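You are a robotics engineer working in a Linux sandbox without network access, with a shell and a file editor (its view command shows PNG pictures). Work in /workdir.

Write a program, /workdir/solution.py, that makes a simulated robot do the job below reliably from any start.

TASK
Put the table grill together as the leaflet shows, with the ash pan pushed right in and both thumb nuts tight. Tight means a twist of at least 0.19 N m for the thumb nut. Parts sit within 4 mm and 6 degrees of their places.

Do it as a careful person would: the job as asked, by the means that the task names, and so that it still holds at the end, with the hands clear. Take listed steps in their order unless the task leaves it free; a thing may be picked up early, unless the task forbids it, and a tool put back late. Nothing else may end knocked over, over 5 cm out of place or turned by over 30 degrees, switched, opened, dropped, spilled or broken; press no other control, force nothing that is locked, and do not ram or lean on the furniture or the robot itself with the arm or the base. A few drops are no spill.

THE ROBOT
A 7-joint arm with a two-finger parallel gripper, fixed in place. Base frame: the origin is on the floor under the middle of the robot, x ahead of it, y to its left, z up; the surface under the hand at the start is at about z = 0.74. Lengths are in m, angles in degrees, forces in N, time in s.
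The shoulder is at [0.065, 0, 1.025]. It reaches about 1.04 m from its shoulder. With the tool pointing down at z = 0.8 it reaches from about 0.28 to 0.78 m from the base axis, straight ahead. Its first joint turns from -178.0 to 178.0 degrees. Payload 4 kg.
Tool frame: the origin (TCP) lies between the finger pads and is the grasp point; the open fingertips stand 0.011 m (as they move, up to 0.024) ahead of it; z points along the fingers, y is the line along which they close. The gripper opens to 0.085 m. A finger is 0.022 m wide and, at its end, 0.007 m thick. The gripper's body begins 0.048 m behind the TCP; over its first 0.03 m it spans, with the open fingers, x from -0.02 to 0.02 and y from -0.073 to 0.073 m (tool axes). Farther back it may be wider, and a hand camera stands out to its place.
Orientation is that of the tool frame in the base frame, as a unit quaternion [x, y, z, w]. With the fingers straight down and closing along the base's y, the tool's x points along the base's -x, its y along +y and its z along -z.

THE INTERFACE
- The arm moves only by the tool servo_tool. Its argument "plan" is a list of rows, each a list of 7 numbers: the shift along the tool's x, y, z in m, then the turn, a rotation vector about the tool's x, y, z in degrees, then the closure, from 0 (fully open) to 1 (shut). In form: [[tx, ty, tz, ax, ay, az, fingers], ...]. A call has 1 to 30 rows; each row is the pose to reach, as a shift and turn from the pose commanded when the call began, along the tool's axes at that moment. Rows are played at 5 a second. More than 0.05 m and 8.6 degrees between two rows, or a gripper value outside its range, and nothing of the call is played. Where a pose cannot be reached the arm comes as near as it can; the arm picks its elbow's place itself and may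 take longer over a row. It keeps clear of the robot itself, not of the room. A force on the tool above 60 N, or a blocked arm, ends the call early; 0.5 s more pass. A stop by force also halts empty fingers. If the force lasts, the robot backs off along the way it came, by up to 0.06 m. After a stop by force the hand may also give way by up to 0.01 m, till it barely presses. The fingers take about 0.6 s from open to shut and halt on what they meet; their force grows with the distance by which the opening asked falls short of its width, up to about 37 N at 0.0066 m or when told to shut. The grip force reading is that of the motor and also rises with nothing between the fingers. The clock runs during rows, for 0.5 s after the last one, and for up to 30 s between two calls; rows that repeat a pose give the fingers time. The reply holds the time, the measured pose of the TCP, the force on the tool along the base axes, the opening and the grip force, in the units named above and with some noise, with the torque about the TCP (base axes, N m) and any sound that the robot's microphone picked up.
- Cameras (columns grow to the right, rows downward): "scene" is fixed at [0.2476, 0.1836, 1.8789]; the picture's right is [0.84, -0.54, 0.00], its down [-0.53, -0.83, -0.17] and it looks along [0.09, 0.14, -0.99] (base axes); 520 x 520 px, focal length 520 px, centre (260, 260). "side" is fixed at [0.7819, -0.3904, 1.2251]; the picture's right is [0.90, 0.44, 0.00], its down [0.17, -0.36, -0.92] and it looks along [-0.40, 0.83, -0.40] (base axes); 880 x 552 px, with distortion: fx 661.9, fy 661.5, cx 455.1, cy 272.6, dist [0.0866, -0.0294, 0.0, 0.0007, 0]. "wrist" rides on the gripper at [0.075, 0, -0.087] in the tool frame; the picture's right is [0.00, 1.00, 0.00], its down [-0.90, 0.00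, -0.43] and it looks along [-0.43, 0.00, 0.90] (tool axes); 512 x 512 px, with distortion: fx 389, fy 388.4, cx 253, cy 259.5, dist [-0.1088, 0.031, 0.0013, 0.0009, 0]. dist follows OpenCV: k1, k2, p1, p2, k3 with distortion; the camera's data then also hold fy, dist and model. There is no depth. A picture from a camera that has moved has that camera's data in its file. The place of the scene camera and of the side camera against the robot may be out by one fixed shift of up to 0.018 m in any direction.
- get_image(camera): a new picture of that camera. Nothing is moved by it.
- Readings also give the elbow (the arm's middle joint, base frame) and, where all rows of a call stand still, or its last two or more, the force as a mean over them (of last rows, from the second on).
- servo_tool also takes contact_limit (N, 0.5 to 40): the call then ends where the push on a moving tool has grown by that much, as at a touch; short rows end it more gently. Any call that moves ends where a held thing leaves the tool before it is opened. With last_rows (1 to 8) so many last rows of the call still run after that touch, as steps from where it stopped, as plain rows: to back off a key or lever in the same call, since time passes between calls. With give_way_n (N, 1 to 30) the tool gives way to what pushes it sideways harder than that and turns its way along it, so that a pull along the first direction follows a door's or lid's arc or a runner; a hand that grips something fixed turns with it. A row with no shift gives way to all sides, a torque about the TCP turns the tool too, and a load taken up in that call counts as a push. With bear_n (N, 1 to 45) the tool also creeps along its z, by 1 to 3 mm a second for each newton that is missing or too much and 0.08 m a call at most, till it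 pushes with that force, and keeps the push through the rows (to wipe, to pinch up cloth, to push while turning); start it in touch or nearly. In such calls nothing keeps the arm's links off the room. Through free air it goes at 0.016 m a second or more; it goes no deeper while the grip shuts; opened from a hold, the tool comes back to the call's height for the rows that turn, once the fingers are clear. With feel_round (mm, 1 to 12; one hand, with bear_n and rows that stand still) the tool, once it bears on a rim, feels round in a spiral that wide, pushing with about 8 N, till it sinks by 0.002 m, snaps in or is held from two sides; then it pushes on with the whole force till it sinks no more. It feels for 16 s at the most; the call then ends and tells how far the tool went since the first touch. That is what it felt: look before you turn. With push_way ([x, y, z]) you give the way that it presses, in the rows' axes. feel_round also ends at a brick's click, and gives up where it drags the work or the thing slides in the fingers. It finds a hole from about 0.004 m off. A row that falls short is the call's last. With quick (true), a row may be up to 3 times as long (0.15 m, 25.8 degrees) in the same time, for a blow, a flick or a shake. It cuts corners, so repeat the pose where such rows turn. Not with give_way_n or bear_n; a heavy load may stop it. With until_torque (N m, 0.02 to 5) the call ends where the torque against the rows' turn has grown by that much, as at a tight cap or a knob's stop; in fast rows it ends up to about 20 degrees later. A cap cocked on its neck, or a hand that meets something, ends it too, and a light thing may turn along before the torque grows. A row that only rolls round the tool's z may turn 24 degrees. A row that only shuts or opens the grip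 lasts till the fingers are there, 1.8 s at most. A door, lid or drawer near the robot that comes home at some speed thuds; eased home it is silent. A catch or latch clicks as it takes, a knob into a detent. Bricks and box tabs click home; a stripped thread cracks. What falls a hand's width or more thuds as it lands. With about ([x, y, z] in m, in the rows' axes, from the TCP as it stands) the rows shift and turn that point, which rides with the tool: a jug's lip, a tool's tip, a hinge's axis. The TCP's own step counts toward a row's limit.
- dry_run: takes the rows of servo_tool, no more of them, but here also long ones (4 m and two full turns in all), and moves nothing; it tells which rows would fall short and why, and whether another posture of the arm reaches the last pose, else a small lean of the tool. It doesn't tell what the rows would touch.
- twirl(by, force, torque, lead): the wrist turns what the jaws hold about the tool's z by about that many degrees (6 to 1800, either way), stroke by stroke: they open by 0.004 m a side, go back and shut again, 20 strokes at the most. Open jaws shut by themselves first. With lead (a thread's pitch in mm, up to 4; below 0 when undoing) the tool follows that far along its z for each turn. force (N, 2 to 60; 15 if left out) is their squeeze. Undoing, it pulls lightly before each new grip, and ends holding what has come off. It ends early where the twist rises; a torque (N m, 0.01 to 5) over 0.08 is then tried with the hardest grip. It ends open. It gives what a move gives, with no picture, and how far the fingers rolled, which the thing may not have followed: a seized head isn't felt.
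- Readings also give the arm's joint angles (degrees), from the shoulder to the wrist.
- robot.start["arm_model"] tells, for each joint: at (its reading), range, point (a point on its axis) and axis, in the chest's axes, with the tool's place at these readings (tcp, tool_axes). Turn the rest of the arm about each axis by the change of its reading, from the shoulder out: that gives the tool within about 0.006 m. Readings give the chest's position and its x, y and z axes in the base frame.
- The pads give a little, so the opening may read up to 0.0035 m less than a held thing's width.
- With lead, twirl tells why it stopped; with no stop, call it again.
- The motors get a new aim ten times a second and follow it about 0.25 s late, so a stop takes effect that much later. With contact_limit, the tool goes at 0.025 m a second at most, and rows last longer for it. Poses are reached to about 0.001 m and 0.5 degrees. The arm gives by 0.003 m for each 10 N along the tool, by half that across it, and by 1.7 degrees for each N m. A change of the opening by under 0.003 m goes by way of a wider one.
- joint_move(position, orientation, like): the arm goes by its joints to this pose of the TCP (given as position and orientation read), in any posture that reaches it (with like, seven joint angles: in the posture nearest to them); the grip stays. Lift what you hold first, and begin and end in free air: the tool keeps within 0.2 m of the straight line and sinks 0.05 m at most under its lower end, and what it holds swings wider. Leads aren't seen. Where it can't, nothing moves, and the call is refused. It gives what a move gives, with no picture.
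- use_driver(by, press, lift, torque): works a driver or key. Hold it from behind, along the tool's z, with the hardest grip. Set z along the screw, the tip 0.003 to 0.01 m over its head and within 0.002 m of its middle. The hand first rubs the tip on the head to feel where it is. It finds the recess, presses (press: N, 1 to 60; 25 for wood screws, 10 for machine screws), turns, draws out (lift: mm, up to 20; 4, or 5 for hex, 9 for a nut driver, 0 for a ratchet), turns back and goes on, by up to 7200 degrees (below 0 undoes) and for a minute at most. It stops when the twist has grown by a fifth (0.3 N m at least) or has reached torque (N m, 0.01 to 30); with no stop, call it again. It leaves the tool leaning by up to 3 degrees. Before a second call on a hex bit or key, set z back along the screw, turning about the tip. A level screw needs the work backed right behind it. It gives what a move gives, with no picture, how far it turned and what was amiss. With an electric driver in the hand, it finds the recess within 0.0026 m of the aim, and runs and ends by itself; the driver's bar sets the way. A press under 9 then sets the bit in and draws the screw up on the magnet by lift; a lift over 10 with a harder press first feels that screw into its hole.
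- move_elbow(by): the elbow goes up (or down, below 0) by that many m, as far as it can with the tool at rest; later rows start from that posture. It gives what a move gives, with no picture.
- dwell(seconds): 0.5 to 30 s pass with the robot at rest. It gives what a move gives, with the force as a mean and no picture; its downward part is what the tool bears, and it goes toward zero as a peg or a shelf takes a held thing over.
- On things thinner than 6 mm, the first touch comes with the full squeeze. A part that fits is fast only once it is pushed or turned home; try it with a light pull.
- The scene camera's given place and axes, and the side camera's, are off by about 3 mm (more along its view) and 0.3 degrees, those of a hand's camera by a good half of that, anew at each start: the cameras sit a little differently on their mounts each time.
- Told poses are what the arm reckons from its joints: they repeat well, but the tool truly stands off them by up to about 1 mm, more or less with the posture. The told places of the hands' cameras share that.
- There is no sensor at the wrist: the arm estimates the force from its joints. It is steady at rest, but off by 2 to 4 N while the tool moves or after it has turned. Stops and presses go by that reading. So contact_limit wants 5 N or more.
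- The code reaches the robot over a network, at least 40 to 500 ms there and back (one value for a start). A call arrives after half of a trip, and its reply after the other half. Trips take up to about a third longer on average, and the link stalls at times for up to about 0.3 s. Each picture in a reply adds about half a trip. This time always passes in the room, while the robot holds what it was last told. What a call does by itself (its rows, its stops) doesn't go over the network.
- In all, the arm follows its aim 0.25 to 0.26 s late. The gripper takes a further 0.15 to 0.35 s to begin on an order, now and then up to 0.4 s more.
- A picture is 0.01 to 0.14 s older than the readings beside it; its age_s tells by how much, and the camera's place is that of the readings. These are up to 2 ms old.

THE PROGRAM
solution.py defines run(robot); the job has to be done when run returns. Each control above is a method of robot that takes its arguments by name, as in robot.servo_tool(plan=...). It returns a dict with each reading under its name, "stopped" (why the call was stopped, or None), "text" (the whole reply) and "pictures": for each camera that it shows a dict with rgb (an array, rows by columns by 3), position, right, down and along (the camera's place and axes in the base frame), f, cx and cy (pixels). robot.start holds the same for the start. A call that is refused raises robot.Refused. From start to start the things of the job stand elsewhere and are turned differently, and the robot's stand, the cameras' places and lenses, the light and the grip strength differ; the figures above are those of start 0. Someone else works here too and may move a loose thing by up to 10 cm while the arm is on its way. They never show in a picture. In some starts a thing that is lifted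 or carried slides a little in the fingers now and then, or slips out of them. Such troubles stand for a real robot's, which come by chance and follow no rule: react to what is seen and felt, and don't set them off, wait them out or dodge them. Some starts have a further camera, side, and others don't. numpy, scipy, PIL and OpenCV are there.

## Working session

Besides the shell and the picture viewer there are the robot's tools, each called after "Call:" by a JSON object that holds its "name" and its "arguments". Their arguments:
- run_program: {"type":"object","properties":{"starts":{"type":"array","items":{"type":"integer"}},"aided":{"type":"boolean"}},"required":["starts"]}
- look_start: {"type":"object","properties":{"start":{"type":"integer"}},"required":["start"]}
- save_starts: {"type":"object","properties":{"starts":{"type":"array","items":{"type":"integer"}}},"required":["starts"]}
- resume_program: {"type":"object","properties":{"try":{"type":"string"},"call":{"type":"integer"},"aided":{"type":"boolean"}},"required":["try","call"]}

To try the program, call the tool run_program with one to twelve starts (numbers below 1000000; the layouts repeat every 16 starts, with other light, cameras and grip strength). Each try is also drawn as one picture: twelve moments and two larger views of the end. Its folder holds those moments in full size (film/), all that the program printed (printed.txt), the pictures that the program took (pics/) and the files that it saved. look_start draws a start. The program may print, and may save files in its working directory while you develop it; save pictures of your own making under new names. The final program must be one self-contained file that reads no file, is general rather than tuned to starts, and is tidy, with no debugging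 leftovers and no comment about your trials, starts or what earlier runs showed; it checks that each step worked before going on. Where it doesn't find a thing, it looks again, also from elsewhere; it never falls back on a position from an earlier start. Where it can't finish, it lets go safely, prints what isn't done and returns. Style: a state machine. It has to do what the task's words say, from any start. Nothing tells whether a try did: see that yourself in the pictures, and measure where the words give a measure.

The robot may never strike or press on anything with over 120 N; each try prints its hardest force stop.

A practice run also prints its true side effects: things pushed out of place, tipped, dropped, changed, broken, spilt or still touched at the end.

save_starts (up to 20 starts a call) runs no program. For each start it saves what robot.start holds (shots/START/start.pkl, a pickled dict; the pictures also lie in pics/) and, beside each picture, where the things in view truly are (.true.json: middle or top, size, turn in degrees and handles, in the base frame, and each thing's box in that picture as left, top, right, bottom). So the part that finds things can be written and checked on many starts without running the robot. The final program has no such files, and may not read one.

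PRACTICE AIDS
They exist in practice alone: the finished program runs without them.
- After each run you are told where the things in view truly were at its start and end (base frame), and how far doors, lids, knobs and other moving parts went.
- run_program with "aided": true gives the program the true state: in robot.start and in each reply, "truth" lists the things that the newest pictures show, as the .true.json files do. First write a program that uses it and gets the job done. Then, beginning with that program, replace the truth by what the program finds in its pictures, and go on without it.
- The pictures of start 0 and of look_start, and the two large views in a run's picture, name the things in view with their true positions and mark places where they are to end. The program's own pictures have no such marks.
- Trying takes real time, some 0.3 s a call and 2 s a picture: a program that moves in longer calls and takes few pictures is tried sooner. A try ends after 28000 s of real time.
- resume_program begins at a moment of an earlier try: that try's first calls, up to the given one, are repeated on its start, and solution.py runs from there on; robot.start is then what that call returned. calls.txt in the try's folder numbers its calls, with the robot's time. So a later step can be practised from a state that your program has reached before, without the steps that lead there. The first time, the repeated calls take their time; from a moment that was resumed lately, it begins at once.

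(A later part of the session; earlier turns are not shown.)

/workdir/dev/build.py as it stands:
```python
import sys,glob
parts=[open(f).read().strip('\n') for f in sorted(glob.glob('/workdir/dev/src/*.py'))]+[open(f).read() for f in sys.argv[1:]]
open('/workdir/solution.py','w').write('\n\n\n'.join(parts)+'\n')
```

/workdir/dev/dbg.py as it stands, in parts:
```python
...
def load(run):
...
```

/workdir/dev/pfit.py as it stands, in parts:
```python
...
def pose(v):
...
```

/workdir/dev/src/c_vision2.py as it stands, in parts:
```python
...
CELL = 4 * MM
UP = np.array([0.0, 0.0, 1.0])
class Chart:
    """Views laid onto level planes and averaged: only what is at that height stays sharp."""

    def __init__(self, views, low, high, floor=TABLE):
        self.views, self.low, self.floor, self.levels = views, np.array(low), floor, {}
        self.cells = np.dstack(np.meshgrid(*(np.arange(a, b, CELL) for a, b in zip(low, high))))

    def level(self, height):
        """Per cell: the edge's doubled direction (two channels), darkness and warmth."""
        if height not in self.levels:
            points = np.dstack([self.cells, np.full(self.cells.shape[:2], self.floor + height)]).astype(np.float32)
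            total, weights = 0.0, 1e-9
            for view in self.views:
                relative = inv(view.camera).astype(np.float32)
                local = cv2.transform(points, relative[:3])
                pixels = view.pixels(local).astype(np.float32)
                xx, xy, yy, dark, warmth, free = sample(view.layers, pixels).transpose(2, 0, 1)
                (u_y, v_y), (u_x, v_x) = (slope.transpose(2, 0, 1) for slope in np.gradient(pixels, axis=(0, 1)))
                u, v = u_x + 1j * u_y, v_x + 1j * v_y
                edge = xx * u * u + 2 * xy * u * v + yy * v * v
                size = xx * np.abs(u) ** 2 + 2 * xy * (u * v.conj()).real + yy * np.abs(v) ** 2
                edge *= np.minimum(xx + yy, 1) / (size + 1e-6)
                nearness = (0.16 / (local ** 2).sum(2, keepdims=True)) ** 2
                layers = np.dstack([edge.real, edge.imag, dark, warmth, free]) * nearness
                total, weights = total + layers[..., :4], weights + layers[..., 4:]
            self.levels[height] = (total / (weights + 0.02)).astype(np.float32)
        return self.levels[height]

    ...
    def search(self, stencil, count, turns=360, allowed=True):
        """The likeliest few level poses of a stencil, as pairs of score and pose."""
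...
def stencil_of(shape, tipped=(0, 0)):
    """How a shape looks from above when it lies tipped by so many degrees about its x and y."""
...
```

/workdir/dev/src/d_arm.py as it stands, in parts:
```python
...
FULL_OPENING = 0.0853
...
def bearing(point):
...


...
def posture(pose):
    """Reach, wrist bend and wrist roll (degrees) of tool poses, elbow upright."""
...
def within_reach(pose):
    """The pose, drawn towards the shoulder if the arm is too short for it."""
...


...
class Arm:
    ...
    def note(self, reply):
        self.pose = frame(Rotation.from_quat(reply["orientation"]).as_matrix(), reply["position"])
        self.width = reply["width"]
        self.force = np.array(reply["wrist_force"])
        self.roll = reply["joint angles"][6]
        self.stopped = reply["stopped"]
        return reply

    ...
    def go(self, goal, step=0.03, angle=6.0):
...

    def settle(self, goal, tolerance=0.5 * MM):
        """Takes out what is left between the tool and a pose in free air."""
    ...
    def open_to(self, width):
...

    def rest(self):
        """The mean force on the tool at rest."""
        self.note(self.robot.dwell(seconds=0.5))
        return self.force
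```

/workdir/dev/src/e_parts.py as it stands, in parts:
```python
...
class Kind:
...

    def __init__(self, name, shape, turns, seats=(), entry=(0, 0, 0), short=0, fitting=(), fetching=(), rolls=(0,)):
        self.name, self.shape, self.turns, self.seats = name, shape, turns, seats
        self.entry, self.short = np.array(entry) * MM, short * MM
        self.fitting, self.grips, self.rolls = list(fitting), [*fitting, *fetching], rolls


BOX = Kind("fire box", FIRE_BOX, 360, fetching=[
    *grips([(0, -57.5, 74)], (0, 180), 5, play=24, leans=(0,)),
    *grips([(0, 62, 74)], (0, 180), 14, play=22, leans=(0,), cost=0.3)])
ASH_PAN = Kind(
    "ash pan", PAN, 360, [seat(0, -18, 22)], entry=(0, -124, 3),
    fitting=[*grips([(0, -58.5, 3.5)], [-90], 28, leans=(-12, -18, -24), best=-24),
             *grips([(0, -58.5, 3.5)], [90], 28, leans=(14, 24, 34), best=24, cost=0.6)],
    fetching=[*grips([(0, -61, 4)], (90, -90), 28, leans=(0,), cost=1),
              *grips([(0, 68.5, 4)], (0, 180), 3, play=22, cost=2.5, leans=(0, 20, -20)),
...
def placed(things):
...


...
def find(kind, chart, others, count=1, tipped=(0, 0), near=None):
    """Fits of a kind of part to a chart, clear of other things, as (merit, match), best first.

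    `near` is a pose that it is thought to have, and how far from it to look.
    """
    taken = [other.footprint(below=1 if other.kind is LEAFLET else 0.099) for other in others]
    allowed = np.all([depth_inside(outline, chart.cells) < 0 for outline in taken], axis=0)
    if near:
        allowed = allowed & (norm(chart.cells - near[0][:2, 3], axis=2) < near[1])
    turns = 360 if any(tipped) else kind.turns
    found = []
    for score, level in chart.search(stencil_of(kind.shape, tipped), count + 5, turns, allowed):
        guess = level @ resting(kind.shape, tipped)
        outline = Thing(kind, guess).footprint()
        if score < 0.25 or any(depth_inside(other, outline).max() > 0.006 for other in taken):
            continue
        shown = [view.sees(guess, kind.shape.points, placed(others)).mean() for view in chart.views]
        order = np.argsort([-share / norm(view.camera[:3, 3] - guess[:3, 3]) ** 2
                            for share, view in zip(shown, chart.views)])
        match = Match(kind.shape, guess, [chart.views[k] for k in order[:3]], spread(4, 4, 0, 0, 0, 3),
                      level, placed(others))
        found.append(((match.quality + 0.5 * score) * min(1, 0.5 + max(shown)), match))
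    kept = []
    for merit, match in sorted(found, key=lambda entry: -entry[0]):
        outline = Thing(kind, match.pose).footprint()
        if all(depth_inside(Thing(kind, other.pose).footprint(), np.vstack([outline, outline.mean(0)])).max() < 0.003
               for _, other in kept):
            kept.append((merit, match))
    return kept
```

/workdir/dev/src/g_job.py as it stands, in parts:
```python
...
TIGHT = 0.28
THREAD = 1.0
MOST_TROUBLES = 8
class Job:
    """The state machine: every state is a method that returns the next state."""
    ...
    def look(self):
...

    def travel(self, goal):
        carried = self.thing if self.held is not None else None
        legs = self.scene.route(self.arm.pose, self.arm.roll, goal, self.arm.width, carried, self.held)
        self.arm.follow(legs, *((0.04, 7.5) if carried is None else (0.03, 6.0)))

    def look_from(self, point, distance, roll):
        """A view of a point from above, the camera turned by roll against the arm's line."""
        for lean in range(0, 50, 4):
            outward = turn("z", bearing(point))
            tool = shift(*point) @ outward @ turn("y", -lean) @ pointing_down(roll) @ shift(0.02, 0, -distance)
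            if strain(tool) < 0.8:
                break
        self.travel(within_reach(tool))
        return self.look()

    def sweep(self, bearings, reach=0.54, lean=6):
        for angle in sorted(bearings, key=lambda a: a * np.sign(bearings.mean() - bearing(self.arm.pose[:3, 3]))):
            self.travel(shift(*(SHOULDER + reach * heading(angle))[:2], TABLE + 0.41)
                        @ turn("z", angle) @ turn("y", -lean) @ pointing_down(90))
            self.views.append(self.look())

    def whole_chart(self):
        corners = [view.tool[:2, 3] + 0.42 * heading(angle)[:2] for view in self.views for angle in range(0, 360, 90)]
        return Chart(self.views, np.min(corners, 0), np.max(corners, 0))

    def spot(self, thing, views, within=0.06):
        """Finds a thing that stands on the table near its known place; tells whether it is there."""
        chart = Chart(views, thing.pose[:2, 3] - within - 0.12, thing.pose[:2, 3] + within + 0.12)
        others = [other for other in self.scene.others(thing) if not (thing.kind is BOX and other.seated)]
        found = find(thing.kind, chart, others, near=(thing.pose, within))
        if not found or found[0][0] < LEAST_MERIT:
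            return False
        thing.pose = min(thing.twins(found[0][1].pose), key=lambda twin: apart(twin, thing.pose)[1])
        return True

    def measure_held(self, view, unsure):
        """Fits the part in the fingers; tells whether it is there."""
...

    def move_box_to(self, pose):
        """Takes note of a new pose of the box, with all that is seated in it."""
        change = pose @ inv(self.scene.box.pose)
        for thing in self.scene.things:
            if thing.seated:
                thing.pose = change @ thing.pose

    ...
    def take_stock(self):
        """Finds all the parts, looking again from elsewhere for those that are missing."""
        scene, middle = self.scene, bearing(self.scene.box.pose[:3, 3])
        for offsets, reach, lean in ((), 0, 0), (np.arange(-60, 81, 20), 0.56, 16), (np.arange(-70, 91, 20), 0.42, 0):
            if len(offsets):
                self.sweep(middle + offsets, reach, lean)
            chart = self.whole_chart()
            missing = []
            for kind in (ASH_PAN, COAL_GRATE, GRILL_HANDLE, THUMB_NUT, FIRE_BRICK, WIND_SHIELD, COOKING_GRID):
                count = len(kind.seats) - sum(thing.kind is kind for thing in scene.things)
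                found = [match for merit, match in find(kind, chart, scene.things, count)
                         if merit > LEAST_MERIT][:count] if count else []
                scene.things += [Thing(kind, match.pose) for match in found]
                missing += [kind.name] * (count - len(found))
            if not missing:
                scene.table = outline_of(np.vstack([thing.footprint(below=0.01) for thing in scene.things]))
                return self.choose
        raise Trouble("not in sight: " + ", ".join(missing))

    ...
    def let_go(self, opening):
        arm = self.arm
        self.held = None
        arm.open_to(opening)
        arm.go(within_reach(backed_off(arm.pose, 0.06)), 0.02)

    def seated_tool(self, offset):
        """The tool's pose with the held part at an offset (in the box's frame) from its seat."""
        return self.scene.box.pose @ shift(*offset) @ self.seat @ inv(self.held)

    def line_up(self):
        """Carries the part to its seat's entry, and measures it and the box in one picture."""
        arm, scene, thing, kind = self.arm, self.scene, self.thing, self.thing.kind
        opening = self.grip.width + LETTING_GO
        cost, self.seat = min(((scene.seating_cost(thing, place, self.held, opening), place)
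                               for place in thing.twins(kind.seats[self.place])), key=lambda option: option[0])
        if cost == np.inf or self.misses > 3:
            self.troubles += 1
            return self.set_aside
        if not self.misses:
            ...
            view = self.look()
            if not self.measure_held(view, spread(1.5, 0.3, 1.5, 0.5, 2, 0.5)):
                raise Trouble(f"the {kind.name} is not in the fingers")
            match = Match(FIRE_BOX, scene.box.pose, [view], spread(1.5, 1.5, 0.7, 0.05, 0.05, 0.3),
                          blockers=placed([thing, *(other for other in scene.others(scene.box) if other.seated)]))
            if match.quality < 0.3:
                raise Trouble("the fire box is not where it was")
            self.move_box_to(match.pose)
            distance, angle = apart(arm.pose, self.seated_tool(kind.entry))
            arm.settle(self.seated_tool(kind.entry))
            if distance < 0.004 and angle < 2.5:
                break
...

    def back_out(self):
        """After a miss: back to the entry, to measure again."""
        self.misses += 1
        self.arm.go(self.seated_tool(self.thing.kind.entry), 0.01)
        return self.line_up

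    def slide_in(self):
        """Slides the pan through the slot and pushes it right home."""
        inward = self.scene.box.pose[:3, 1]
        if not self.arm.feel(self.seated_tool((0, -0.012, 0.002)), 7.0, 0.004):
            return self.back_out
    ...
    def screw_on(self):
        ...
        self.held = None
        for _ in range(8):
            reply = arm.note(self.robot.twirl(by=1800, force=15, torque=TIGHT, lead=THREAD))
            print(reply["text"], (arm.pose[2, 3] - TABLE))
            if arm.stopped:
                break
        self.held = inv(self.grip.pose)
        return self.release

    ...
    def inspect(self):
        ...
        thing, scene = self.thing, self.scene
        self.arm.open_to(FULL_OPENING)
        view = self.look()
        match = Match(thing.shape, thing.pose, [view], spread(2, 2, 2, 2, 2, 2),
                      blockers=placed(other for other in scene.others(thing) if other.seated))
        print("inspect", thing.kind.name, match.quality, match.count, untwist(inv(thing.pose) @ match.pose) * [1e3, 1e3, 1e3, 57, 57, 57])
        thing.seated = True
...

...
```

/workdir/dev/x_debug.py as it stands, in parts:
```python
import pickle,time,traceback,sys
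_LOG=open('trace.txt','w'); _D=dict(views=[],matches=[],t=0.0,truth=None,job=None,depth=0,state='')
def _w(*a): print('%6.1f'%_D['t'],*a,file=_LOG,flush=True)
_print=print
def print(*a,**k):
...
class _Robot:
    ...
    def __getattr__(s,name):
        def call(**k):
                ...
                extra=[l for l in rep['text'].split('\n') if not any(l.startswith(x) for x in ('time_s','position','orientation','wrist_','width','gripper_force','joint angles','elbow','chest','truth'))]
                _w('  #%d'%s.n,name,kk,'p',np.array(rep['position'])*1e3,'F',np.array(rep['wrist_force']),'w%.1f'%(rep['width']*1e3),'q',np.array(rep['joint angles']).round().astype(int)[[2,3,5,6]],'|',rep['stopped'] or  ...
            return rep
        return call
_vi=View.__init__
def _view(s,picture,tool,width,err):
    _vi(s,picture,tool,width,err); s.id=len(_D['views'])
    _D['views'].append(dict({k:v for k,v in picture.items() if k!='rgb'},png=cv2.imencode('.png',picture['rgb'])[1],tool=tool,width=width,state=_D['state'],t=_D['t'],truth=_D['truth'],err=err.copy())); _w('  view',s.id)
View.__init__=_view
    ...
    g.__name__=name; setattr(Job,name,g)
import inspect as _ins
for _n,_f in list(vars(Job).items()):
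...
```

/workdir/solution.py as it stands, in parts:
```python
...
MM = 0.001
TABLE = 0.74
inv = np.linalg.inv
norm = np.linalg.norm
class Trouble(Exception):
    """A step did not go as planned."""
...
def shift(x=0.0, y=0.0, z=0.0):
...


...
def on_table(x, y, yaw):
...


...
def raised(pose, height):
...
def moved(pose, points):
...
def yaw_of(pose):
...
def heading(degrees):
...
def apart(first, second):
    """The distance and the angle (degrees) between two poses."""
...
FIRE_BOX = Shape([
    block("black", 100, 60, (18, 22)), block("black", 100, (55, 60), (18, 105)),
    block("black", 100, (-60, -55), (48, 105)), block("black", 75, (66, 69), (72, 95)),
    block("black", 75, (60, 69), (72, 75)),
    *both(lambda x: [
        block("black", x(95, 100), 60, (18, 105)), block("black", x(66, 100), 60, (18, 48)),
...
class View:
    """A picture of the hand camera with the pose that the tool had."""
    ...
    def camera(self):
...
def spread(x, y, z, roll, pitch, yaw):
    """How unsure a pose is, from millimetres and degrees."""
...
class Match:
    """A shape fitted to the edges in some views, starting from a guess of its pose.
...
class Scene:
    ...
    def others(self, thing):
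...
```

View /tmp/m0.png

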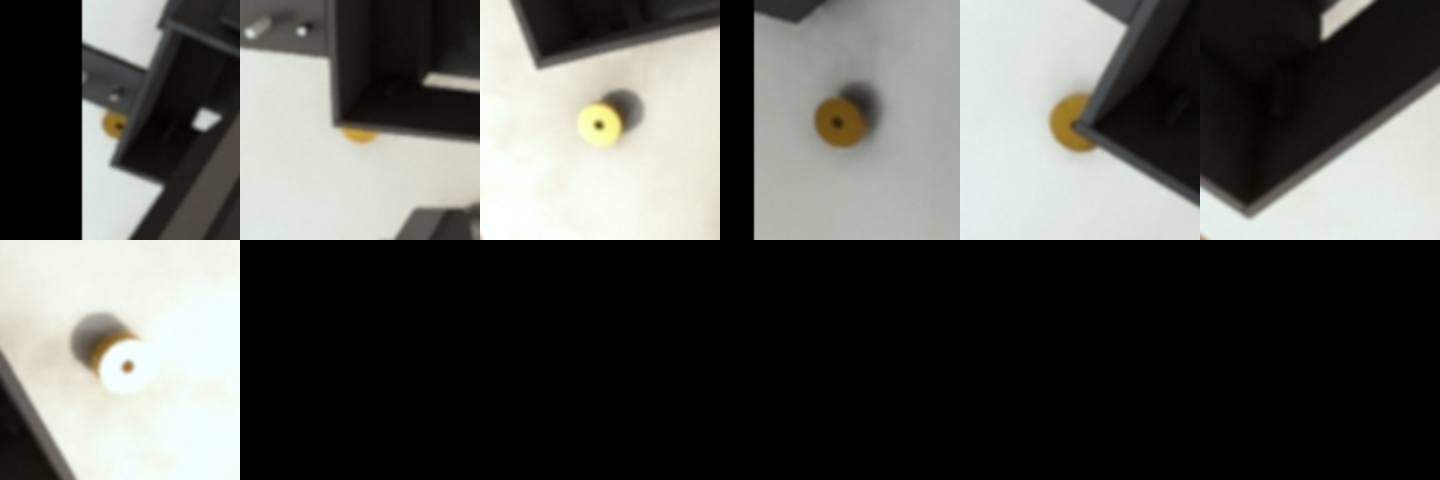

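```bash
cd /workdir/dev; python3 - <<'E'
def sub(p,a,b,n=1):
    s=open(p).read(); assert a in s,(p,a); open(p,'w').write(s.replace(a,b) if n==0 else s.replace(a,b,n))
p='src/c_vision2.py'
sub(p,'''    """Views laid onto level planes and averaged: only what is at that height stays sharp."""

    def __init__(self, views, low, high, floor=TABLE):
        self.views, self.low, self.floor, self.levels = views, np.array(low), floor, {}
        self.cells = np.dstack(np.meshgrid(*(np.arange(a, b, CELL) for a, b in zip(low, high))))
''','''    """Views laid onto level planes and averaged: only what is at that height stays sharp.

    `cover` holds the corners of upright blocks that hide what is behind them.
    """

    def __init__(self, views, low, high, cover=(), floor=TABLE):
        self.views, self.low, self.cover, self.floor, self.levels = views, np.array(low), cover, floor, {}
        self.cells = np.dstack(np.meshgrid(*(np.arange(a, b, CELL) for a, b in zip(low, high))))

    def uncovered(self, eye, z):
        mask = np.ones(self.cells.shape[:2], np.float32)
        for corners in self.cover:
            if corners[:, 2].max() > z:
                stretch = (eye[2] - z) / np.maximum(eye[2] - np.maximum(corners[:, 2:], z), 0.01)
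                shadow = (eye[:2] + (corners[:, :2] - eye[:2]) * stretch - self.low) / CELL
                cv2.fillConvexPoly(mask, cv2.convexHull(np.rint(shadow).astype(np.int32)), 0)
        return mask[..., None]
''')
sub(p,'''                layers = np.dstack([edge.real, edge.imag, dark, warmth, free]) * nearness
''','''                layers = np.dstack([edge.real, edge.imag, dark, warmth, free]) * nearness
                layers *= self.uncovered(view.camera[:3, 3], self.floor + height)
''')
p='src/e_parts.py'
sub(p,'''    found = []
    for score, level in chart.search(stencil_of(kind.shape, tipped), count + 5, turns, allowed):
''','''    candidates = chart.search(stencil_of(kind.shape, tipped), count + 5, turns, allowed)
    if near and not any(tipped):
        candidates.append((0.4, on_table(*near[0][:2, 3], yaw_of(near[0]))))
    found = []
    for score, level in candidates:
''')
p='src/d_arm.py'
sub(p,'''        self.roll = reply["joint angles"][6]
''','''        self.swivel, self.roll = reply["joint angles"][2], reply["joint angles"][6]
''')
sub(p,'''    def rest(self):''','''    def raise_elbow(self):
        """Keeps the elbow upright, as the planning takes it to be."""
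        if abs(self.swivel) > 20:
            self.note(self.robot.move_elbow(by=0.2))

    def rest(self):''')
p='src/g_job.py'
sub(p,'''        carried = self.thing if self.held is not None else None
''','''        self.arm.raise_elbow()
        carried = self.thing if self.held is not None else None
''')
sub(p,'''    def whole_chart(self):
        corners = [view.tool[:2, 3] + 0.42 * heading(angle)[:2] for view in self.views for angle in range(0, 360, 90)]
        return Chart(self.views, np.min(corners, 0), np.max(corners, 0))
''','''    def cover(self):
        return moved(self.scene.box.pose, FIRE_BOX.corners)

    def whole_chart(self, cover=()):
        corners = [view.tool[:2, 3] + 0.42 * heading(angle)[:2] for view in self.views for angle in range(0, 360, 90)]
        return Chart(self.views, np.min(corners, 0), np.max(corners, 0), cover)
''')
sub(p,'''        chart = Chart(views, thing.pose[:2, 3] - within - 0.12, thing.pose[:2, 3] + within + 0.12)
''','''        chart = Chart(views, thing.pose[:2, 3] - within - 0.12, thing.pose[:2, 3] + within + 0.12,
                      () if thing.kind is BOX else self.cover())
''')
sub(p,"            chart = self.whole_chart()\n","            chart = self.whole_chart(self.cover())\n")
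sub(p,'''(np.arange(-60, 81, 20), 0.56, 16), (np.arange(-70, 91, 20), 0.42, 0):
            if len(offsets):
                self.sweep(middle + offsets, reach, lean)''','''(np.arange(-76, 65, 20), 0.56, 16), (np.arange(-76, 65, 20), 0.42, 0):
            if len(offsets):
                self.sweep(self.middle + offsets, reach, lean)''')
sub(p,"scene, middle = self.scene, bearing(self.scene.box.pose[:3, 3])","scene = self.scene")
sub(p,'''            if not self.measure_held(view, spread(1.5, 0.3, 1.5, 0.5, 2, 0.5)):''','''            if not self.measure_held(view, spread(2, 0.3, 2, 0.5, 3, 0.5)):''')
sub(p,'''            match = Match(FIRE_BOX, scene.box.pose, [view], spread(1.5, 1.5, 0.7, 0.05, 0.05, 0.3),
                          blockers=placed([thing, *(other for other in scene.others(scene.box) if other.seated)]))
            if match.quality < 0.3:
                raise Trouble("the fire box is not where it was")
            self.move_box_to(match.pose)
            distance, angle = apart(arm.pose, self.seated_tool(kind.entry))
            arm.settle(self.seated_tool(kind.entry))
''','''            self.measure_box(view)
            distance, angle = apart(arm.pose, self.seated_tool(kind.entry))
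            arm.settle(self.seated_tool(kind.entry))
''')
sub(p,'''    def move_box_to(self, pose):''','''    def measure_box(self, view):
        """Fits the box in a view, if enough of it shows."""
        box = self.scene.box
        match = Match(FIRE_BOX, on_table(*box.pose[:2, 3], yaw_of(box.pose)), [view], spread(1.5, 1.5, 0.7, 0, 0, 0.3),
                      blockers=placed(other for other in self.scene.others(box) if other.seated or other is self.thing))
        if match.count > 60:
            if match.quality < 0.25:
                raise Trouble("the fire box is not where it was")
            self.move_box_to(match.pose)

    def move_box_to(self, pose):''')
sub(p,'''        return self.scene.box.pose @ shift(*offset) @ self.seat @ inv(self.held)
''','''        nudge = np.array(self.thing.kind.nudges[self.misses]) * MM
        return self.scene.box.pose @ shift(*(offset + nudge)) @ self.seat @ inv(self.held)
''')
sub(p,"if cost == np.inf or self.misses > 3:","if cost == np.inf:")
sub(p,'''        self.misses += 1
        self.arm.go(self.seated_tool(self.thing.kind.entry), 0.01)
        return self.line_up
''','''        self.arm.go(self.seated_tool(self.thing.kind.entry), 0.01)
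        self.misses += 1
        if self.misses == len(self.thing.kind.nudges):
            self.troubles += 1
            return self.set_aside
        return self.line_up
''')
sub(p,'''        self.arm.open_to(FULL_OPENING)
        view = self.look()
        match = Match(thing.shape, thing.pose, [view], spread(2, 2, 2, 2, 2, 2),
''','''        self.arm.open_to(FULL_OPENING)
        view = self.look_from(thing.pose[:3, 3] + 0.03 * UP, 0.13, posture(self.arm.pose)[2] + 180 * (thing.kind is ASH_PAN))
        self.measure_box(view)
        match = Match(thing.shape, thing.pose, [view], spread(2, 2, 2, 2, 2, 2),
''')
sub(p,'''        self.held = None
        arm.open_to(self.grip.opening if self.grip else FULL_OPENING)
''','''        if self.held is not None and self.measure_held(self.look(), spread(4, 0.5, 4, 1, 6, 1)):
            return self.set_aside
        self.held = None
        arm.open_to(self.grip.opening if self.grip else FULL_OPENING)
''')
p='src/e_parts.py'
sub(p,'''fitting=(), fetching=(), rolls=(0,)):''','''fitting=(), fetching=(), rolls=(0,),
                 nudges=((0, 0, 0), (0, 0, 0), (1, 0, 0), (-1, 0, 0), (0, 1, 0), (0, -1, 0))):''')
sub(p,'''[*fitting, *fetching], rolls
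''','''[*fitting, *fetching], rolls
        self.nudges = nudges
''')
sub(p,'''entry=(0, -124, 3),
''','''entry=(0, -124, 3),
    nudges=[(0, 0, 0), (0, 0, 0), (0, 0, 2.5), (0, 0, -2.5), (2, 0, 0), (-2, 0, 0)],
''')
p='src/g_job.py'
sub(p,'''        for _ in range(8):
            reply = arm.note(self.robot.twirl(by=1800, force=15, torque=TIGHT, lead=THREAD))
            print(reply["text"], (arm.pose[2, 3] - TABLE))
            if arm.stopped:
                break
''','''        self.look()
        for _ in range(10):
            reply = arm.note(self.robot.twirl(by=720, force=15, torque=TIGHT, lead=THREAD))
            self.look()
            if arm.stopped:
                break
''')
# debug: skip a task rather than stop; log the truth beside views
p='x_debug.py'
sub(p,"_w('  view',s.id)","_w('  view',s.id,_tr())")
sub(p,"_vi=View.__init__",'''_NM={'ash pan':'drawer','fire brick':'brick','coal grate':'grate','handle':'handle','thumb nut':'nut','wind shield':'shield','cooking grid':'grid','fire box':'body'}
def _tr():
    j=_D['job']
    if not(j and j.thing and _D['truth']): return ''
    try:
        L=[t for t in _D['truth'] if 'centre' in t or 'middle' in t]; P=j.thing.pose if j.held is None else j.arm.pose@j.held
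        c=moved(P,j.thing.shape.corners.reshape(-1,3)); c=(c.min(0)+c.max(0))/2
        t=min(L,key=lambda t:norm(np.array(t.get('centre',t.get('middle')))-c))
        return 'TRUE '+' '.join(str(v) for k,v in t.items() if k not in('size','box','handles'))[:110]+' mine %s'%(c*1e3).round(1)
    except Exception as e: return repr(e)
_vi=View.__init__''')
sub(p,"'|',rep['stopped'] or '',' '.join(extra)[:400])","'|',(rep['stopped'] or '')[:60 if name=='servo_tool' else 300],' '.join(l for l in extra if not l.startswith(('joints allow','mean force','stopped in row')))[:400])")
sub(p,"import inspect as _ins",'''_gu=Job.give_up
def _skip(self):
    if len(self.tasks)<2 or self.scene.table is None: return _gu(self)
    print('SKIPPING',self.tasks.pop(0)[0].name); self.troubles=0; self.held=None; self.arm.open_to(FULL_OPENING); self.arm.go(within_reach(raised(self.arm.pose,.06))); return self.choose
if SKIP: Job.give_up=_skip; MOST_TROUBLES=3
import inspect as _ins''')
sub(p,"import pickle,time,traceback,sys\n","import pickle,time,traceback,sys\nSKIP=True\n")
E
python3 - <<'E'
import json,glob
f=sorted(glob.glob('/workdir/shots/0/pics/*scene*.true.json')+glob.glob('/workdir/shots/0/*scene*.true.json'))[0]
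d=json.load(open(f)); print(str(d)[:700])
import pickle
D=pickle.load(open('/workdir/runs/007_start30/dbg.pkl','rb')); print(D['views'][30]['truth'][:3])
E
cd /workdir/dev; python3 build.py x_debug.py; python3 -c "import ast;ast.parse(open('/workdir/solution.py').read())"; grep -m1 "#119" ../runs/007_start30/trace.txt | cut -c100-600
```

```text
{'time_s': 0.0, 'things': [{'name': 'grill fire box', 'centre': [0.439, 0.482, 0.801], 'size': [0.336, 0.129, 0.123], 'yaw': -57.0, 'tilt': 0, 'foot_top_z': [0.74, 0.863], 'box': [190, 132, 344, 229]}, {'name': 'ash pan', 'centre': [0.621, 0.26, 0.754], 'size': [0.148, 0.14, 0.028], 'yaw': 125.0, 'tilt': 0, 'foot_top_z': [0.74, 0.768], 'box': [352, 193, 430, 265]}, {'name': 'coal grate', 'centre': [0.156, 0.596, 0.753], 'size': [0.148, 0.106, 0.026], 'yaw': -46.0, 'tilt': 0, 'foot_top_z': [0.74, 0.766], 'box': [97, 182, 172, 242]}, {'name': 'cooking grid', 'centre': [0.21, 0.745, 0.754], 'size': [0.186, 0.106, 0.028], 'yaw': -36.0, 'tilt': 0, 'foot_top_z': [0.74, 0.768], 'box': [80, 123, 163
[{'name': 'grill fire box', 'centre': [0.359, 0.35, 0.801], 'size': [0.336, 0.129, 0.123], 'yaw': 49.0, 'tilt': 0, 'foot_top_z': [0.74, 0.863]}, {'name': 'ash pan', 'centre': [0.469, 0.255, 0.778], 'size': [0.148, 0.14, 0.028], 'yaw': 49.0, 'tilt': 1, 'foot_top_z': [0.762, 0.793]}, {'name': 'coal grate', 'centre': [0.081, 0.495, 0.753], 'size': [0.148, 0.106, 0.026], 'yaw': -67.0, 'tilt': 0, 'foot_top_z': [0.74, 0.766]}]
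] w27.9 q [-57  78  68 -82] | stopped in row 6: the force on the tool changed by as much as was asked; the commanded pose now lies on the row's line, as far along as the tool got joints allow a turn about the tool's z of: [150.0, -280.0] stopped in row 6: the force on the tool changed by as much as was asked; the commanded pose now lies on the row's line, as far along as the tool got
```

Call:
{"name": "run_program", "arguments": {"starts": [46,32,35,37], "aided": true}}

```text
start 46: the program ran to its end; ended at 874 s after 266 calls; force stops 0; side effects: none; picture: runs/008_start46/film.png
truly, at the start (base frame, m): grill fire box middle [0.359, 0.35, 0.801], turned 49.0 degrees; ash pan middle [0.547, 0.175, 0.754], turned -48.0 degrees; coal grate middle [0.081, 0.495, 0.753], turned -67.0 degrees; cooking grid middle [0.322, 0.633, 0.754], turned 125.0 degrees; wind shield middle [0.696, 0.402, 0.787], turned -163.0 degrees; fire brick middle [0.214, 0.509, 0.763], turned -131.0 degrees; grill handle middle [0.052, 0.709, 0.752], turned -33.0 degrees; fire brick middle [0.734, 0.182, 0.763], turned 165.0 degrees; grill handle middle [0.478, 0.028, 0.752], turned -66.0 degrees; thumb nut middle [0.2, 0.438, 0.748], turned 86.0 degrees; thumb nut middle [0.369, 0.189, 0.748], turned 109.0 degrees
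truly, at the end (base frame, m): grill fire box middle [0.359, 0.35, 0.801], turned 49.0 degrees; ash pan middle [0.376, 0.336, 0.776], turned 49.0 degrees; coal grate middle [0.363, 0.348, 0.803], turned 49.0 degrees; cooking grid middle [0.363, 0.348, 0.85], turned -131.0 degrees; wind shield middle [0.327, 0.377, 0.862], turned 49.0 degrees; fire brick middle [0.418, 0.413, 0.813], turned -131.0 degrees; grill handle middle [0.266, 0.237, 0.86], turned -131.0 degrees; fire brick middle [0.305, 0.281, 0.813], turned -131.0 degrees; grill handle middle [0.457, 0.457, 0.857], turned 49.0 degrees; thumb nut middle [0.449, 0.447, 0.857], turned 37.0 degrees; thumb nut middle [0.275, 0.247, 0.863], turned 69.0 degrees
inspect ash pan 0.5928633914144802 226 [-0.35  2.65  0.9  -0.63 -0.79 -0.08]
inspect fire brick 0.6671543188830423 114 [-0.24  0.36  0.25  0.09  0.18 -0.11]
inspect fire brick 0.8313909270314839 151 [ 0.74 -0.6   0.28 -0.03 -2.19 -0.26]
inspect coal grate 0.6130083011060683 533 [-1.59 -0.33 -0.04  1.1  -0.06  0.14]
inspect handle 0.7442541393643347 170 [ 0.72  0.53  0.23 -0.63  0.49 -0.26]
inspect handle 0.4909925028774748 155 [ 0.51 -0.03  0.3  -0.12 -0.02  1.12]
nut short 0.0070382333103560235
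inspect thumb nut 0.7014860750715178 103 [ 0.67 -0.06  0.33  0.38  0.54 -0.03]
nut short 0.012535298467006184
inspect thumb nut 0.7917532488804505 106 [ 0.86 -0.85  1.68  0.39 -0.05  0.12]
inspect wind shield 0.7408976989797736 207 [0.18 0.11 0.8  0.15 0.01 0.07]
inspect cooking grid 0.6434704353101945 656 [ 0.71 -0.42  0.66 -0.03  0.08 -0.1 ]
The grill is put together.

start 32: the program ran to its end; ended at 942 s after 296 calls; force stops 0; side effects: none; picture: runs/008_start32/film.png
truly, at the start (base frame, m): grill fire box middle [0.439, 0.482, 0.801], turned -57.0 degrees; ash pan middle [0.621, 0.26, 0.754], turned 125.0 degrees; coal grate middle [0.156, 0.596, 0.753], turned -46.0 degrees; cooking grid middle [0.21, 0.745, 0.754], turned -36.0 degrees; wind shield middle [0.738, 0.431, 0.787], turned 121.0 degrees; fire brick middle [0.015, 0.653, 0.763], turned 148.0 degrees; grill handle middle [0.085, 0.501, 0.752], turned 117.0 degrees; fire brick middle [0.42, 0.148, 0.763], turned -72.0 degrees; grill handle middle [0.526, 0.104, 0.752], turned -79.0 degrees; thumb nut middle [0.318, 0.319, 0.748], turned -144.0 degrees; thumb nut middle [0.442, 0.25, 0.748], turned -138.0 degrees
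truly, at the end (base frame, m): grill fire box middle [0.439, 0.482, 0.801], turned -57.0 degrees; ash pan middle [0.42, 0.47, 0.776], turned -57.0 degrees; coal grate middle [0.436, 0.479, 0.803], turned -57.0 degrees; cooking grid middle [0.435, 0.479, 0.85], turned -56.0 degrees; wind shield middle [0.473, 0.506, 0.862], turned -56.0 degrees; fire brick middle [0.387, 0.553, 0.813], turned 123.0 degrees; grill handle middle [0.356, 0.601, 0.857], turned 123.0 degrees; fire brick middle [0.483, 0.407, 0.813], turned -56.0 degrees; grill handle middle [0.514, 0.359, 0.857], turned -57.0 degrees; thumb nut middle [0.508, 0.369, 0.857], turned -180.0 degrees; thumb nut middle [0.363, 0.59, 0.857], turned -110.0 degrees; table grill leaflet middle [0.439, 0.834, 0.873], turned -39.0 degrees
fetch: the fingers did not close on the part
inspect ash pan 0.668660992803872 115 [-0.24 -0.89 -2.28 -0.74 -0.68  0.16]
inspect fire brick 0.8766947159660973 114 [ 0.42 -0.32 -0.11 -0.13 -0.52  0.36]
inspect fire brick 0.8325493640869266 118 [ 0.07  0.21 -0.1  -0.23  0.47 -0.01]
inspect coal grate 0.7213994058543063 519 [ 0.47 -0.53 -0.38  0.6   0.34  0.23]
inspect handle 0.5443194573922461 178 [ 0.9   0.59 -0.01 -0.92  1.07 -0.93]
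inspect handle 0.7400541271894662 159 [ 0.31 -0.    0.36 -0.09  0.41  0.06]
nut short 0.005846487211589313
inspect thumb nut 0.8738201418985907 103 [ 0.08 -0.42  0.1  -0.12  0.07  0.03]
nut short 0.007051074365991505
inspect thumb nut 0.7323933041712073 106 [ 0.04  0.04  0.4  -0.62  0.05 -0.06]
inspect wind shield 0.7680892474423328 190 [-1.47 -0.05 -1.38 -0.15 -0.19  0.53]
inspect cooking grid 0.7283237113697415 593 [-0.17 -0.45  0.23  0.54 -0.14  0.47]
The grill is put together.

start 35: the program did not end by itself; ended at 27794 s after 10621 calls; force stops 0; side effects: none; picture: runs/008_start35/film.png
truly, at the start (base frame, m): grill fire box middle [0.393, 0.388, 0.801], turned -46.0 degrees; ash pan middle [0.597, 0.154, 0.754], turned -11.0 degrees; coal grate middle [0.107, 0.591, 0.753], turned -35.0 degrees; cooking grid middle [0.193, 0.741, 0.754], turned 142.0 degrees; wind shield middle [0.754, 0.389, 0.787], turned 137.0 degrees; fire brick middle [-0.04, 0.649, 0.763], turned 112.0 degrees; grill handle middle [0.023, 0.48, 0.752], turned 22.0 degrees; fire brick middle [0.468, 0.093, 0.763], turned -148.0 degrees; grill handle middle [0.252, 0.286, 0.752], turned 35.0 degrees; thumb nut middle [0.144, 0.424, 0.748], turned 147.0 degrees; thumb nut middle [0.339, 0.251, 0.748], turned 105.0 degrees
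truly, at the end (base frame, m): grill fire box middle [0.424, 0.39, 0.801], turned -9.0 degrees; ash pan middle [0.422, 0.367, 0.776], turned -9.0 degrees; coal grate middle [0.107, 0.591, 0.753], turned -35.0 degrees; cooking grid middle [0.193, 0.741, 0.754], turned 142.0 degrees; wind shield middle [0.754, 0.389, 0.787], turned 137.0 degrees; fire brick middle [0.509, 0.372, 0.813], turned 172.0 degrees; grill handle middle [0.023, 0.48, 0.752], turned 22.0 degrees; fire brick middle [0.468, 0.093, 0.763], turned -148.0 degrees; grill handle middle [0.252, 0.286, 0.752], turned 35.0 degrees; thumb nut middle [0.144, 0.424, 0.748], turned 147.0 degrees; thumb nut middle [0.339, 0.251, 0.748], turned 105.0 degrees
inspect ash pan 0.8024026812988941 212 [ 0.24  1.25  0.77  0.44 -0.82 -0.09]
seek: the fire brick is not in sight
inspect fire brick 0.7846876243308495 118 [ 0.27  0.22 -0.1  -0.43 -0.19  0.69]
seek: the fire brick is not in sight

start 37: the program ran to its end; ended at 1438 s after 553 calls; force stops 0; side effects: none; picture: runs/008_start37/film.png
truly, at the start (base frame, m): grill fire box middle [0.551, 0.154, 0.801], turned 176.0 degrees; ash pan middle [0.586, -0.176, 0.754], turned -14.0 degrees; coal grate middle [0.551, 0.424, 0.753], turned -86.0 degrees; cooking grid middle [0.683, 0.411, 0.754], turned -90.0 degrees; wind shield middle [0.739, -0.101, 0.787], turned 105.0 degrees; fire brick middle [0.453, 0.619, 0.763], turned 10.0 degrees; grill handle middle [0.422, 0.463, 0.752], turned 135.0 degrees; fire brick middle [0.376, 0.007, 0.763], turned -7.0 degrees; grill handle middle [0.425, -0.179, 0.752], turned -73.0 degrees; thumb nut middle [0.595, 0.275, 0.748], turned 71.0 degrees; thumb nut middle [0.565, 0.015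, 0.748], turned -179.0 degrees
truly, at the end (base frame, m): grill fire box middle [0.494, 0.174, 0.801], turned 18.0 degrees; ash pan middle [0.5, 0.152, 0.776], turned 18.0 degrees; coal grate middle [0.496, 0.17, 0.803], turned 18.0 degrees; cooking grid middle [0.497, 0.169, 0.85], turned 18.0 degrees; wind shield middle [0.481, 0.213, 0.862], turned 18.0 degrees; fire brick middle [0.413, 0.143, 0.813], turned -161.0 degrees; grill handle middle [0.358, 0.124, 0.857], turned -162.0 degrees; fire brick middle [0.578, 0.196, 0.813], turned -162.0 degrees; grill handle middle [0.634, 0.214, 0.857], turned 18.0 degrees; thumb nut middle [0.37, 0.129, 0.857], turned 34.0 degrees; thumb nut middle [0.621, 0.211, 0.857], turned -175.0 degrees
inspect ash pan 0.5446862992163185 250 [-1.32  2.71 -1.45  2.53 -0.71  0.15]
inspect fire brick 0.6591764499596072 119 [ 0.42  0.43  1.01 -0.21 -0.12  0.35]
inspect fire brick 0.8343379038621374 144 [-0.31  0.23  0.84 -0.13  1.6   0.57]
inspect coal grate 0.7066959486435801 535 [-0.07  0.62 -0.07 -0.36  0.3  -0.44]
inspect handle 0.6998851402736551 169 [ 0.97 -1.5   1.27 -0.27  0.11 -0.26]
inspect handle 0.5405594553414302 152 [ 2.48  2.35 -0.47  0.21  1.3  -0.39]
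nut short 0.008334637759397023
inspect thumb nut 0.759524796586456 103 [-0.62 -0.88  0.26  0.38  0.26 -0.01]
nut short 0.007218897751883557
inspect thumb nut 0.7671977589659817 105 [-3.31  1.   -0.62 -0.14 -0.61 -0.03]
inspect wind shield 0.6712386296684861 207 [-1.21  1.23  0.19  0.77  0.7   0.06]
inspect cooking grid 0.6794197792836729 654 [ 0.93 -1.86  0.75 -1.36  0.27  0.15]
The grill is put together.
```

```bash
cd /workdir/runs; ls -ld --time-style=full-iso 008*/ | awk '{print $6,$7,$9}'; ls 008_start35; ls 008_start35/pics | wc -l; tail -2 008_start35/calls.txt; wc -l 008_start35/trace.txt; df -h /workdir | tail -1
```

```text
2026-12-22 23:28:46.403631415 008_start32/
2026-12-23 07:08:06.438393724 008_start35/
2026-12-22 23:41:29.271597155 008_start37/
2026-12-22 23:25:18.443640754 008_start46/
calls.txt
film
film.png
pics
printed.txt
solution.py
trace.txt
6928
10620 27788.7 s servo_tool
10621 27793.8 s servo_tool
27886 008_start35/trace.txt
/dev/vda        252G  3.0G   79G   4% /
```

```bash
cd /workdir/runs/008_start35; grep -n -E "STATE|PRINT|match|view" trace.txt | cut -d: -f2- | cut -c1-210 | awk '$1>150' | head -90
```

```text
 157.8 STATE release ash pan place 0 grip (-24, 28)
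 161.3 STATE inspect ash pan place 0 grip (-24, 28)
 172.9   view 16 TRUE ash pan [0.422, 0.367, 0.776] -9.0 0 [0.762, 0.79] mine [418.5 372.1 776. ]
 172.9   match 32 box v [16] q0.72 n538  d [-0.26 -0.44  0.09  0.   -0.   -0.06] at [424.19 386.   740.09  -8.89]
 172.9   match 33 pan v [16] q0.80 n212  d [ 0.24  1.25  0.77  0.45 -0.82 -0.09] at [422.18 369.8  762.77  -8.93]
 172.9 PRINT inspect ash pan 0.8024026812988941 212 [ 0.24  1.25  0.77  0.44 -0.82 -0.09]
 172.9 STATE choose ash pan place 0 grip (-24, 28)
 172.9 STATE plan_step ash pan place 0 grip (-24, 28)
 172.9 STATE fetch fire brick place 0 grip (-24, 28)
 183.2   view 17 TRUE fire brick [-0.04, 0.649, 0.763] 112.0 0 [0.74, 0.786] mine [-293.9  540.3  763. ]
 183.2 STATE cover fire brick place 0 grip (-24, 28)
 183.2   match 34 brick v [17] q0.33 n120 merit 0.57 d [-2.47  0.28 -0.   -0.    0.   -0.02] at [-327.83  582.77  740.     44.98]
 183.2   match 35 brick v [17] q0.30 n151 merit 0.52 d [-4.07  8.08 -0.    0.   -0.   -8.78] at [-254.81  569.78  740.     45.22]
 183.2 STATE seek fire brick place 0 grip (-24, 28)
 190.4   view 18 TRUE fire brick [-0.04, 0.649, 0.763] 112.0 0 [0.74, 0.786] mine [-293.9  540.3  763. ]
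 190.4 STATE cover fire brick place 0 grip (-24, 28)
 190.4   match 36 brick v [18] q0.34 n176 merit 0.68 d [ 1.29 -0.4   0.    0.    0.   -0.02] at [-208.68  552.96  740.     44.98]
 190.4   match 37 brick v [18] q0.32 n132 merit 0.61 d [-5.54  0.56  0.    0.   -0.    8.86] at [-418.69  509.53  740.     44.86]
 196.9   view 19 TRUE fire brick [-0.04, 0.649, 0.763] 112.0 0 [0.74, 0.786] mine [-293.9  540.3  763. ]
 196.9 STATE cover fire brick place 0 grip (-24, 28)
 196.9   match 38 brick v [19, 18] q0.26 n321 merit 0.47 d [-0.47  2.15  0.   -0.    0.    0.02] at [-271.73  617.51  740.     45.02]
 196.9   match 39 brick v [18, 19] q0.27 n321 merit 0.46 d [-1.76 -6.15  0.    0.   -0.    0.2 ] at [-334.78  542.73  740.     45.2 ]
 196.9 PRINT seek: the fire brick is not in sight
 196.9 STATE recover fire brick place 0 grip (-24, 28)
 202.4 STATE seek fire brick place 0 grip (-24, 28)
 209.9   view 20 TRUE fire brick [-0.04, 0.649, 0.763] 112.0 0 [0.74, 0.786] mine [-293.9  540.3  763. ]
 209.9 STATE cover fire brick place 0 grip (-24, 28)
 209.9   match 40 brick v [20] q0.39 n176 merit 0.71 d [ 1.42  2.34  0.   -0.    0.   -0.05] at [-210.53  554.99  740.     44.95]
 209.9   match 41 brick v [20] q0.41 n158 merit 0.70 d [ 1.46  1.97  0.   -0.   -0.   -0.02] at [-250.24  594.75  740.     44.98]
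 209.9 STATE choose fire brick place 0 grip (-24, 28)
 209.9 STATE plan_step fire brick place 0 grip (-24, 28)
 209.9 STATE fetch fire brick place 0 grip (-24, 28)
 216.6   view 21 TRUE fire brick [-0.04, 0.649, 0.763] 112.0 0 [0.74, 0.786] mine [-210.5  555.   763. ]
 216.6 STATE cover fire brick place 0 grip (-24, 28)
 216.6   match 42 brick v [21] q0.32 n168 merit 0.57 d [-1.31 -1.41  0.   -0.    0.   -0.07] at [-198.46  577.06  740.     44.93]
 216.6   match 43 brick v [21] q0.25 n113 merit 0.53 d [-0.2   0.33 -0.    0.    0.    0.22] at [-254.9   591.07  740.     45.22]
 216.6 STATE seek fire brick place 0 grip (-24, 28)
 223.5   view 22 TRUE fire brick [-0.04, 0.649, 0.763] 112.0 0 [0.74, 0.786] mine [-210.5  555.   763. ]
 223.5 STATE cover fire brick place 0 grip (-24, 28)
 223.5   match 44 brick v [22] q0.52 n151 merit 0.82 d [ 6.2   0.48 -0.   -0.   -0.    8.95] at [-325.8   575.02  740.     44.95]
 223.5   match 45 brick v [22] q0.38 n158 merit 0.69 d [ 1.06  1.85 -0.   -0.   -0.    0.28] at [-231.09  597.04  740.     45.28]
 223.5 STATE choose fire brick place 0 grip (-24, 28)
 223.5 STATE plan_step fire brick place 0 grip (-24, 28)
 223.5 STATE fetch fire brick place 0 grip (-24, 28)
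 233.3   view 23 TRUE fire brick [-0.04, 0.649, 0.763] 112.0 0 [0.74, 0.786] mine [-39.4 649.9 763. ]
 233.3 STATE cover fire brick place 0 grip (-24, 28)
 233.3   match 46 brick v [23] q0.78 n144 merit 1.22 d [-0.12  0.29 -0.   -0.    0.    3.76] at [-39.64 649.71 740.   111.76]
 243.7   view 24 TRUE fire brick [-0.04, 0.649, 0.8] 112.0 1 [0.777, 0.824] mine [-39.1 649.9 800.6]
 243.7   match 47 brick v [24] q0.70 n82  d [-0.64 -0.41  0.92 -0.72  0.4  -0.05] at [-39.31 649.72 776.7  111.72]
 243.7 STATE line_up fire brick place 0 grip (0, 14)
 252.9   view 25 TRUE fire brick [0.51, 0.372, 0.879] 171.0 0 [0.855, 0.902] mine [510.2 372.5 877.7]
 252.9   match 48 brick v [25] q0.69 n86  d [ 0.06  0.48 -0.52 -0.24  0.24  0.59] at [510.75 372.71 855.22 170.85]
 252.9   match 49 box v [25] q0.67 n368  d [-0.24  0.    0.23  0.    0.   -0.02] at [423.96 386.04 740.23  -8.91]
 257.2 STATE lower_in fire brick place 0 grip (0, 14)
 262.2 STATE release fire brick place 0 grip (0, 14)
 266.1 STATE inspect fire brick place 0 grip (0, 14)
 269.8   view 26 TRUE fire brick [0.509, 0.372, 0.813] 172.0 0 [0.79, 0.836] mine [509.9 372.6 813.2]
 269.8   match 50 box v [26] q0.69 n501  d [-0.03 -0.21  0.06  0.    0.    0.07] at [423.89 385.84 740.06  -8.84]
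 269.8   match 51 brick v [26] q0.78 n118  d [ 0.27  0.22 -0.1  -0.44 -0.19  0.7 ] at [509.61 372.39 790.13 171.79]
 269.8 PRINT inspect fire brick 0.7846876243308495 118 [ 0.27  0.22 -0.1  -0.43 -0.19  0.69]
 269.8 STATE choose fire brick place 0 grip (0, 14)
 269.8 STATE plan_step fire brick place 0 grip (0, 14)
 269.8 STATE fetch fire brick place 1 grip (0, 14)
 278.9   view 27 TRUE grill handle [0.023, 0.48, 0.752] 22.0 0 [0.74, 0.764] mine [-325.8  575.   763. ]
 278.9 STATE cover fire brick place 1 grip (0, 14)
 278.9   match 52 brick v [27] q0.40 n160 merit 0.62 d [-1.17 -0.05 -0.    0.    0.    0.03] at [-362.59  602.15  740.     45.03]
 278.9   match 53 brick v [27] q0.36 n159 merit 0.60 d [-6.1  -0.54 -0.   -0.   -0.    5.56] at [-294.99  615.77  740.     32.56]
 278.9 STATE seek fire brick place 1 grip (0, 14)
 285.9   view 28 TRUE grill handle [0.023, 0.48, 0.752] 22.0 0 [0.74, 0.764] mine [-325.8  575.   763. ]
 285.9 STATE cover fire brick place 1 grip (0, 14)
 285.9   match 54 brick v [28] q0.34 n176 merit 0.67 d [ 2.07 -0.27  0.   -0.    0.    0.12] at [-220.15  564.29  740.     45.12]
 285.9   match 55 brick v [28] q0.38 n158 merit 0.67 d [ 2.51  0.44  0.   -0.    0.   -0.57] at [-296.33  641.11  740.     44.43]
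 292.1   view 29 TRUE grill handle [0.023, 0.48, 0.752] 22.0 0 [0.74, 0.764] mine [-325.8  575.   763. ]
 292.1 STATE cover fire brick place 1 grip (0, 14)
 292.1   match 56 brick v [29, 28] q0.28 n339 merit 0.47 d [-1.25 -3.01  0.   -0.   -0.    0.21] at [-220.55  564.01  740.     45.21]
 292.1   match 57 brick v [28, 29] q0.25 n318 merit 0.45 d [ 1.87 -5.53 -0.    0.    0.    0.21] at [-344.57  556.43  740.     45.21]
 292.1 PRINT seek: the fire brick is not in sight
 292.1 STATE recover fire brick place 1 grip (0, 14)
 297.0 STATE seek fire brick place 1 grip (0, 14)
 304.7   view 30 TRUE grill handle [0.023, 0.48, 0.752] 22.0 0 [0.74, 0.764] mine [-325.8  575.   763. ]
 304.7 STATE cover fire brick place 1 grip (0, 14)
 304.7   match 58 brick v [30] q0.38 n176 merit 0.70 d [ 2.3  -0.86  0.   -0.    0.   -0.52] at [-219.56  564.04  740.     44.48]
 304.7   match 59 brick v [30] q0.38 n179 merit 0.70 d [-3.25 -6.67  0.    0.   -0.   -2.85] at [-319.25  610.5   740.    141.15]
 304.7 STATE choose fire brick place 1 grip (0, 14)
 304.7 STATE plan_step fire brick place 1 grip (0, 14)
 304.7 STATE fetch fire brick place 1 grip (0, 14)
 312.0   view 31 TRUE grill handle [0.023, 0.48, 0.752] 22.0 0 [0.74, 0.764] mine [-219.6  564.   763. ]
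 312.0 STATE cover fire brick place 1 grip (0, 14)
 312.0   match 60 brick v [31] q0.35 n162 merit 0.63 d [ 1.34 -3.04  0.   -0.    0.   -0.07] at [-224.46  602.84  740.     44.93]
 312.0   match 61 brick v [31] q0.33 n118 merit 0.61 d [ 0.07 -0.42 -0.    0.    0.    0.16] at [-263.21  599.79  740.     45.16]
```

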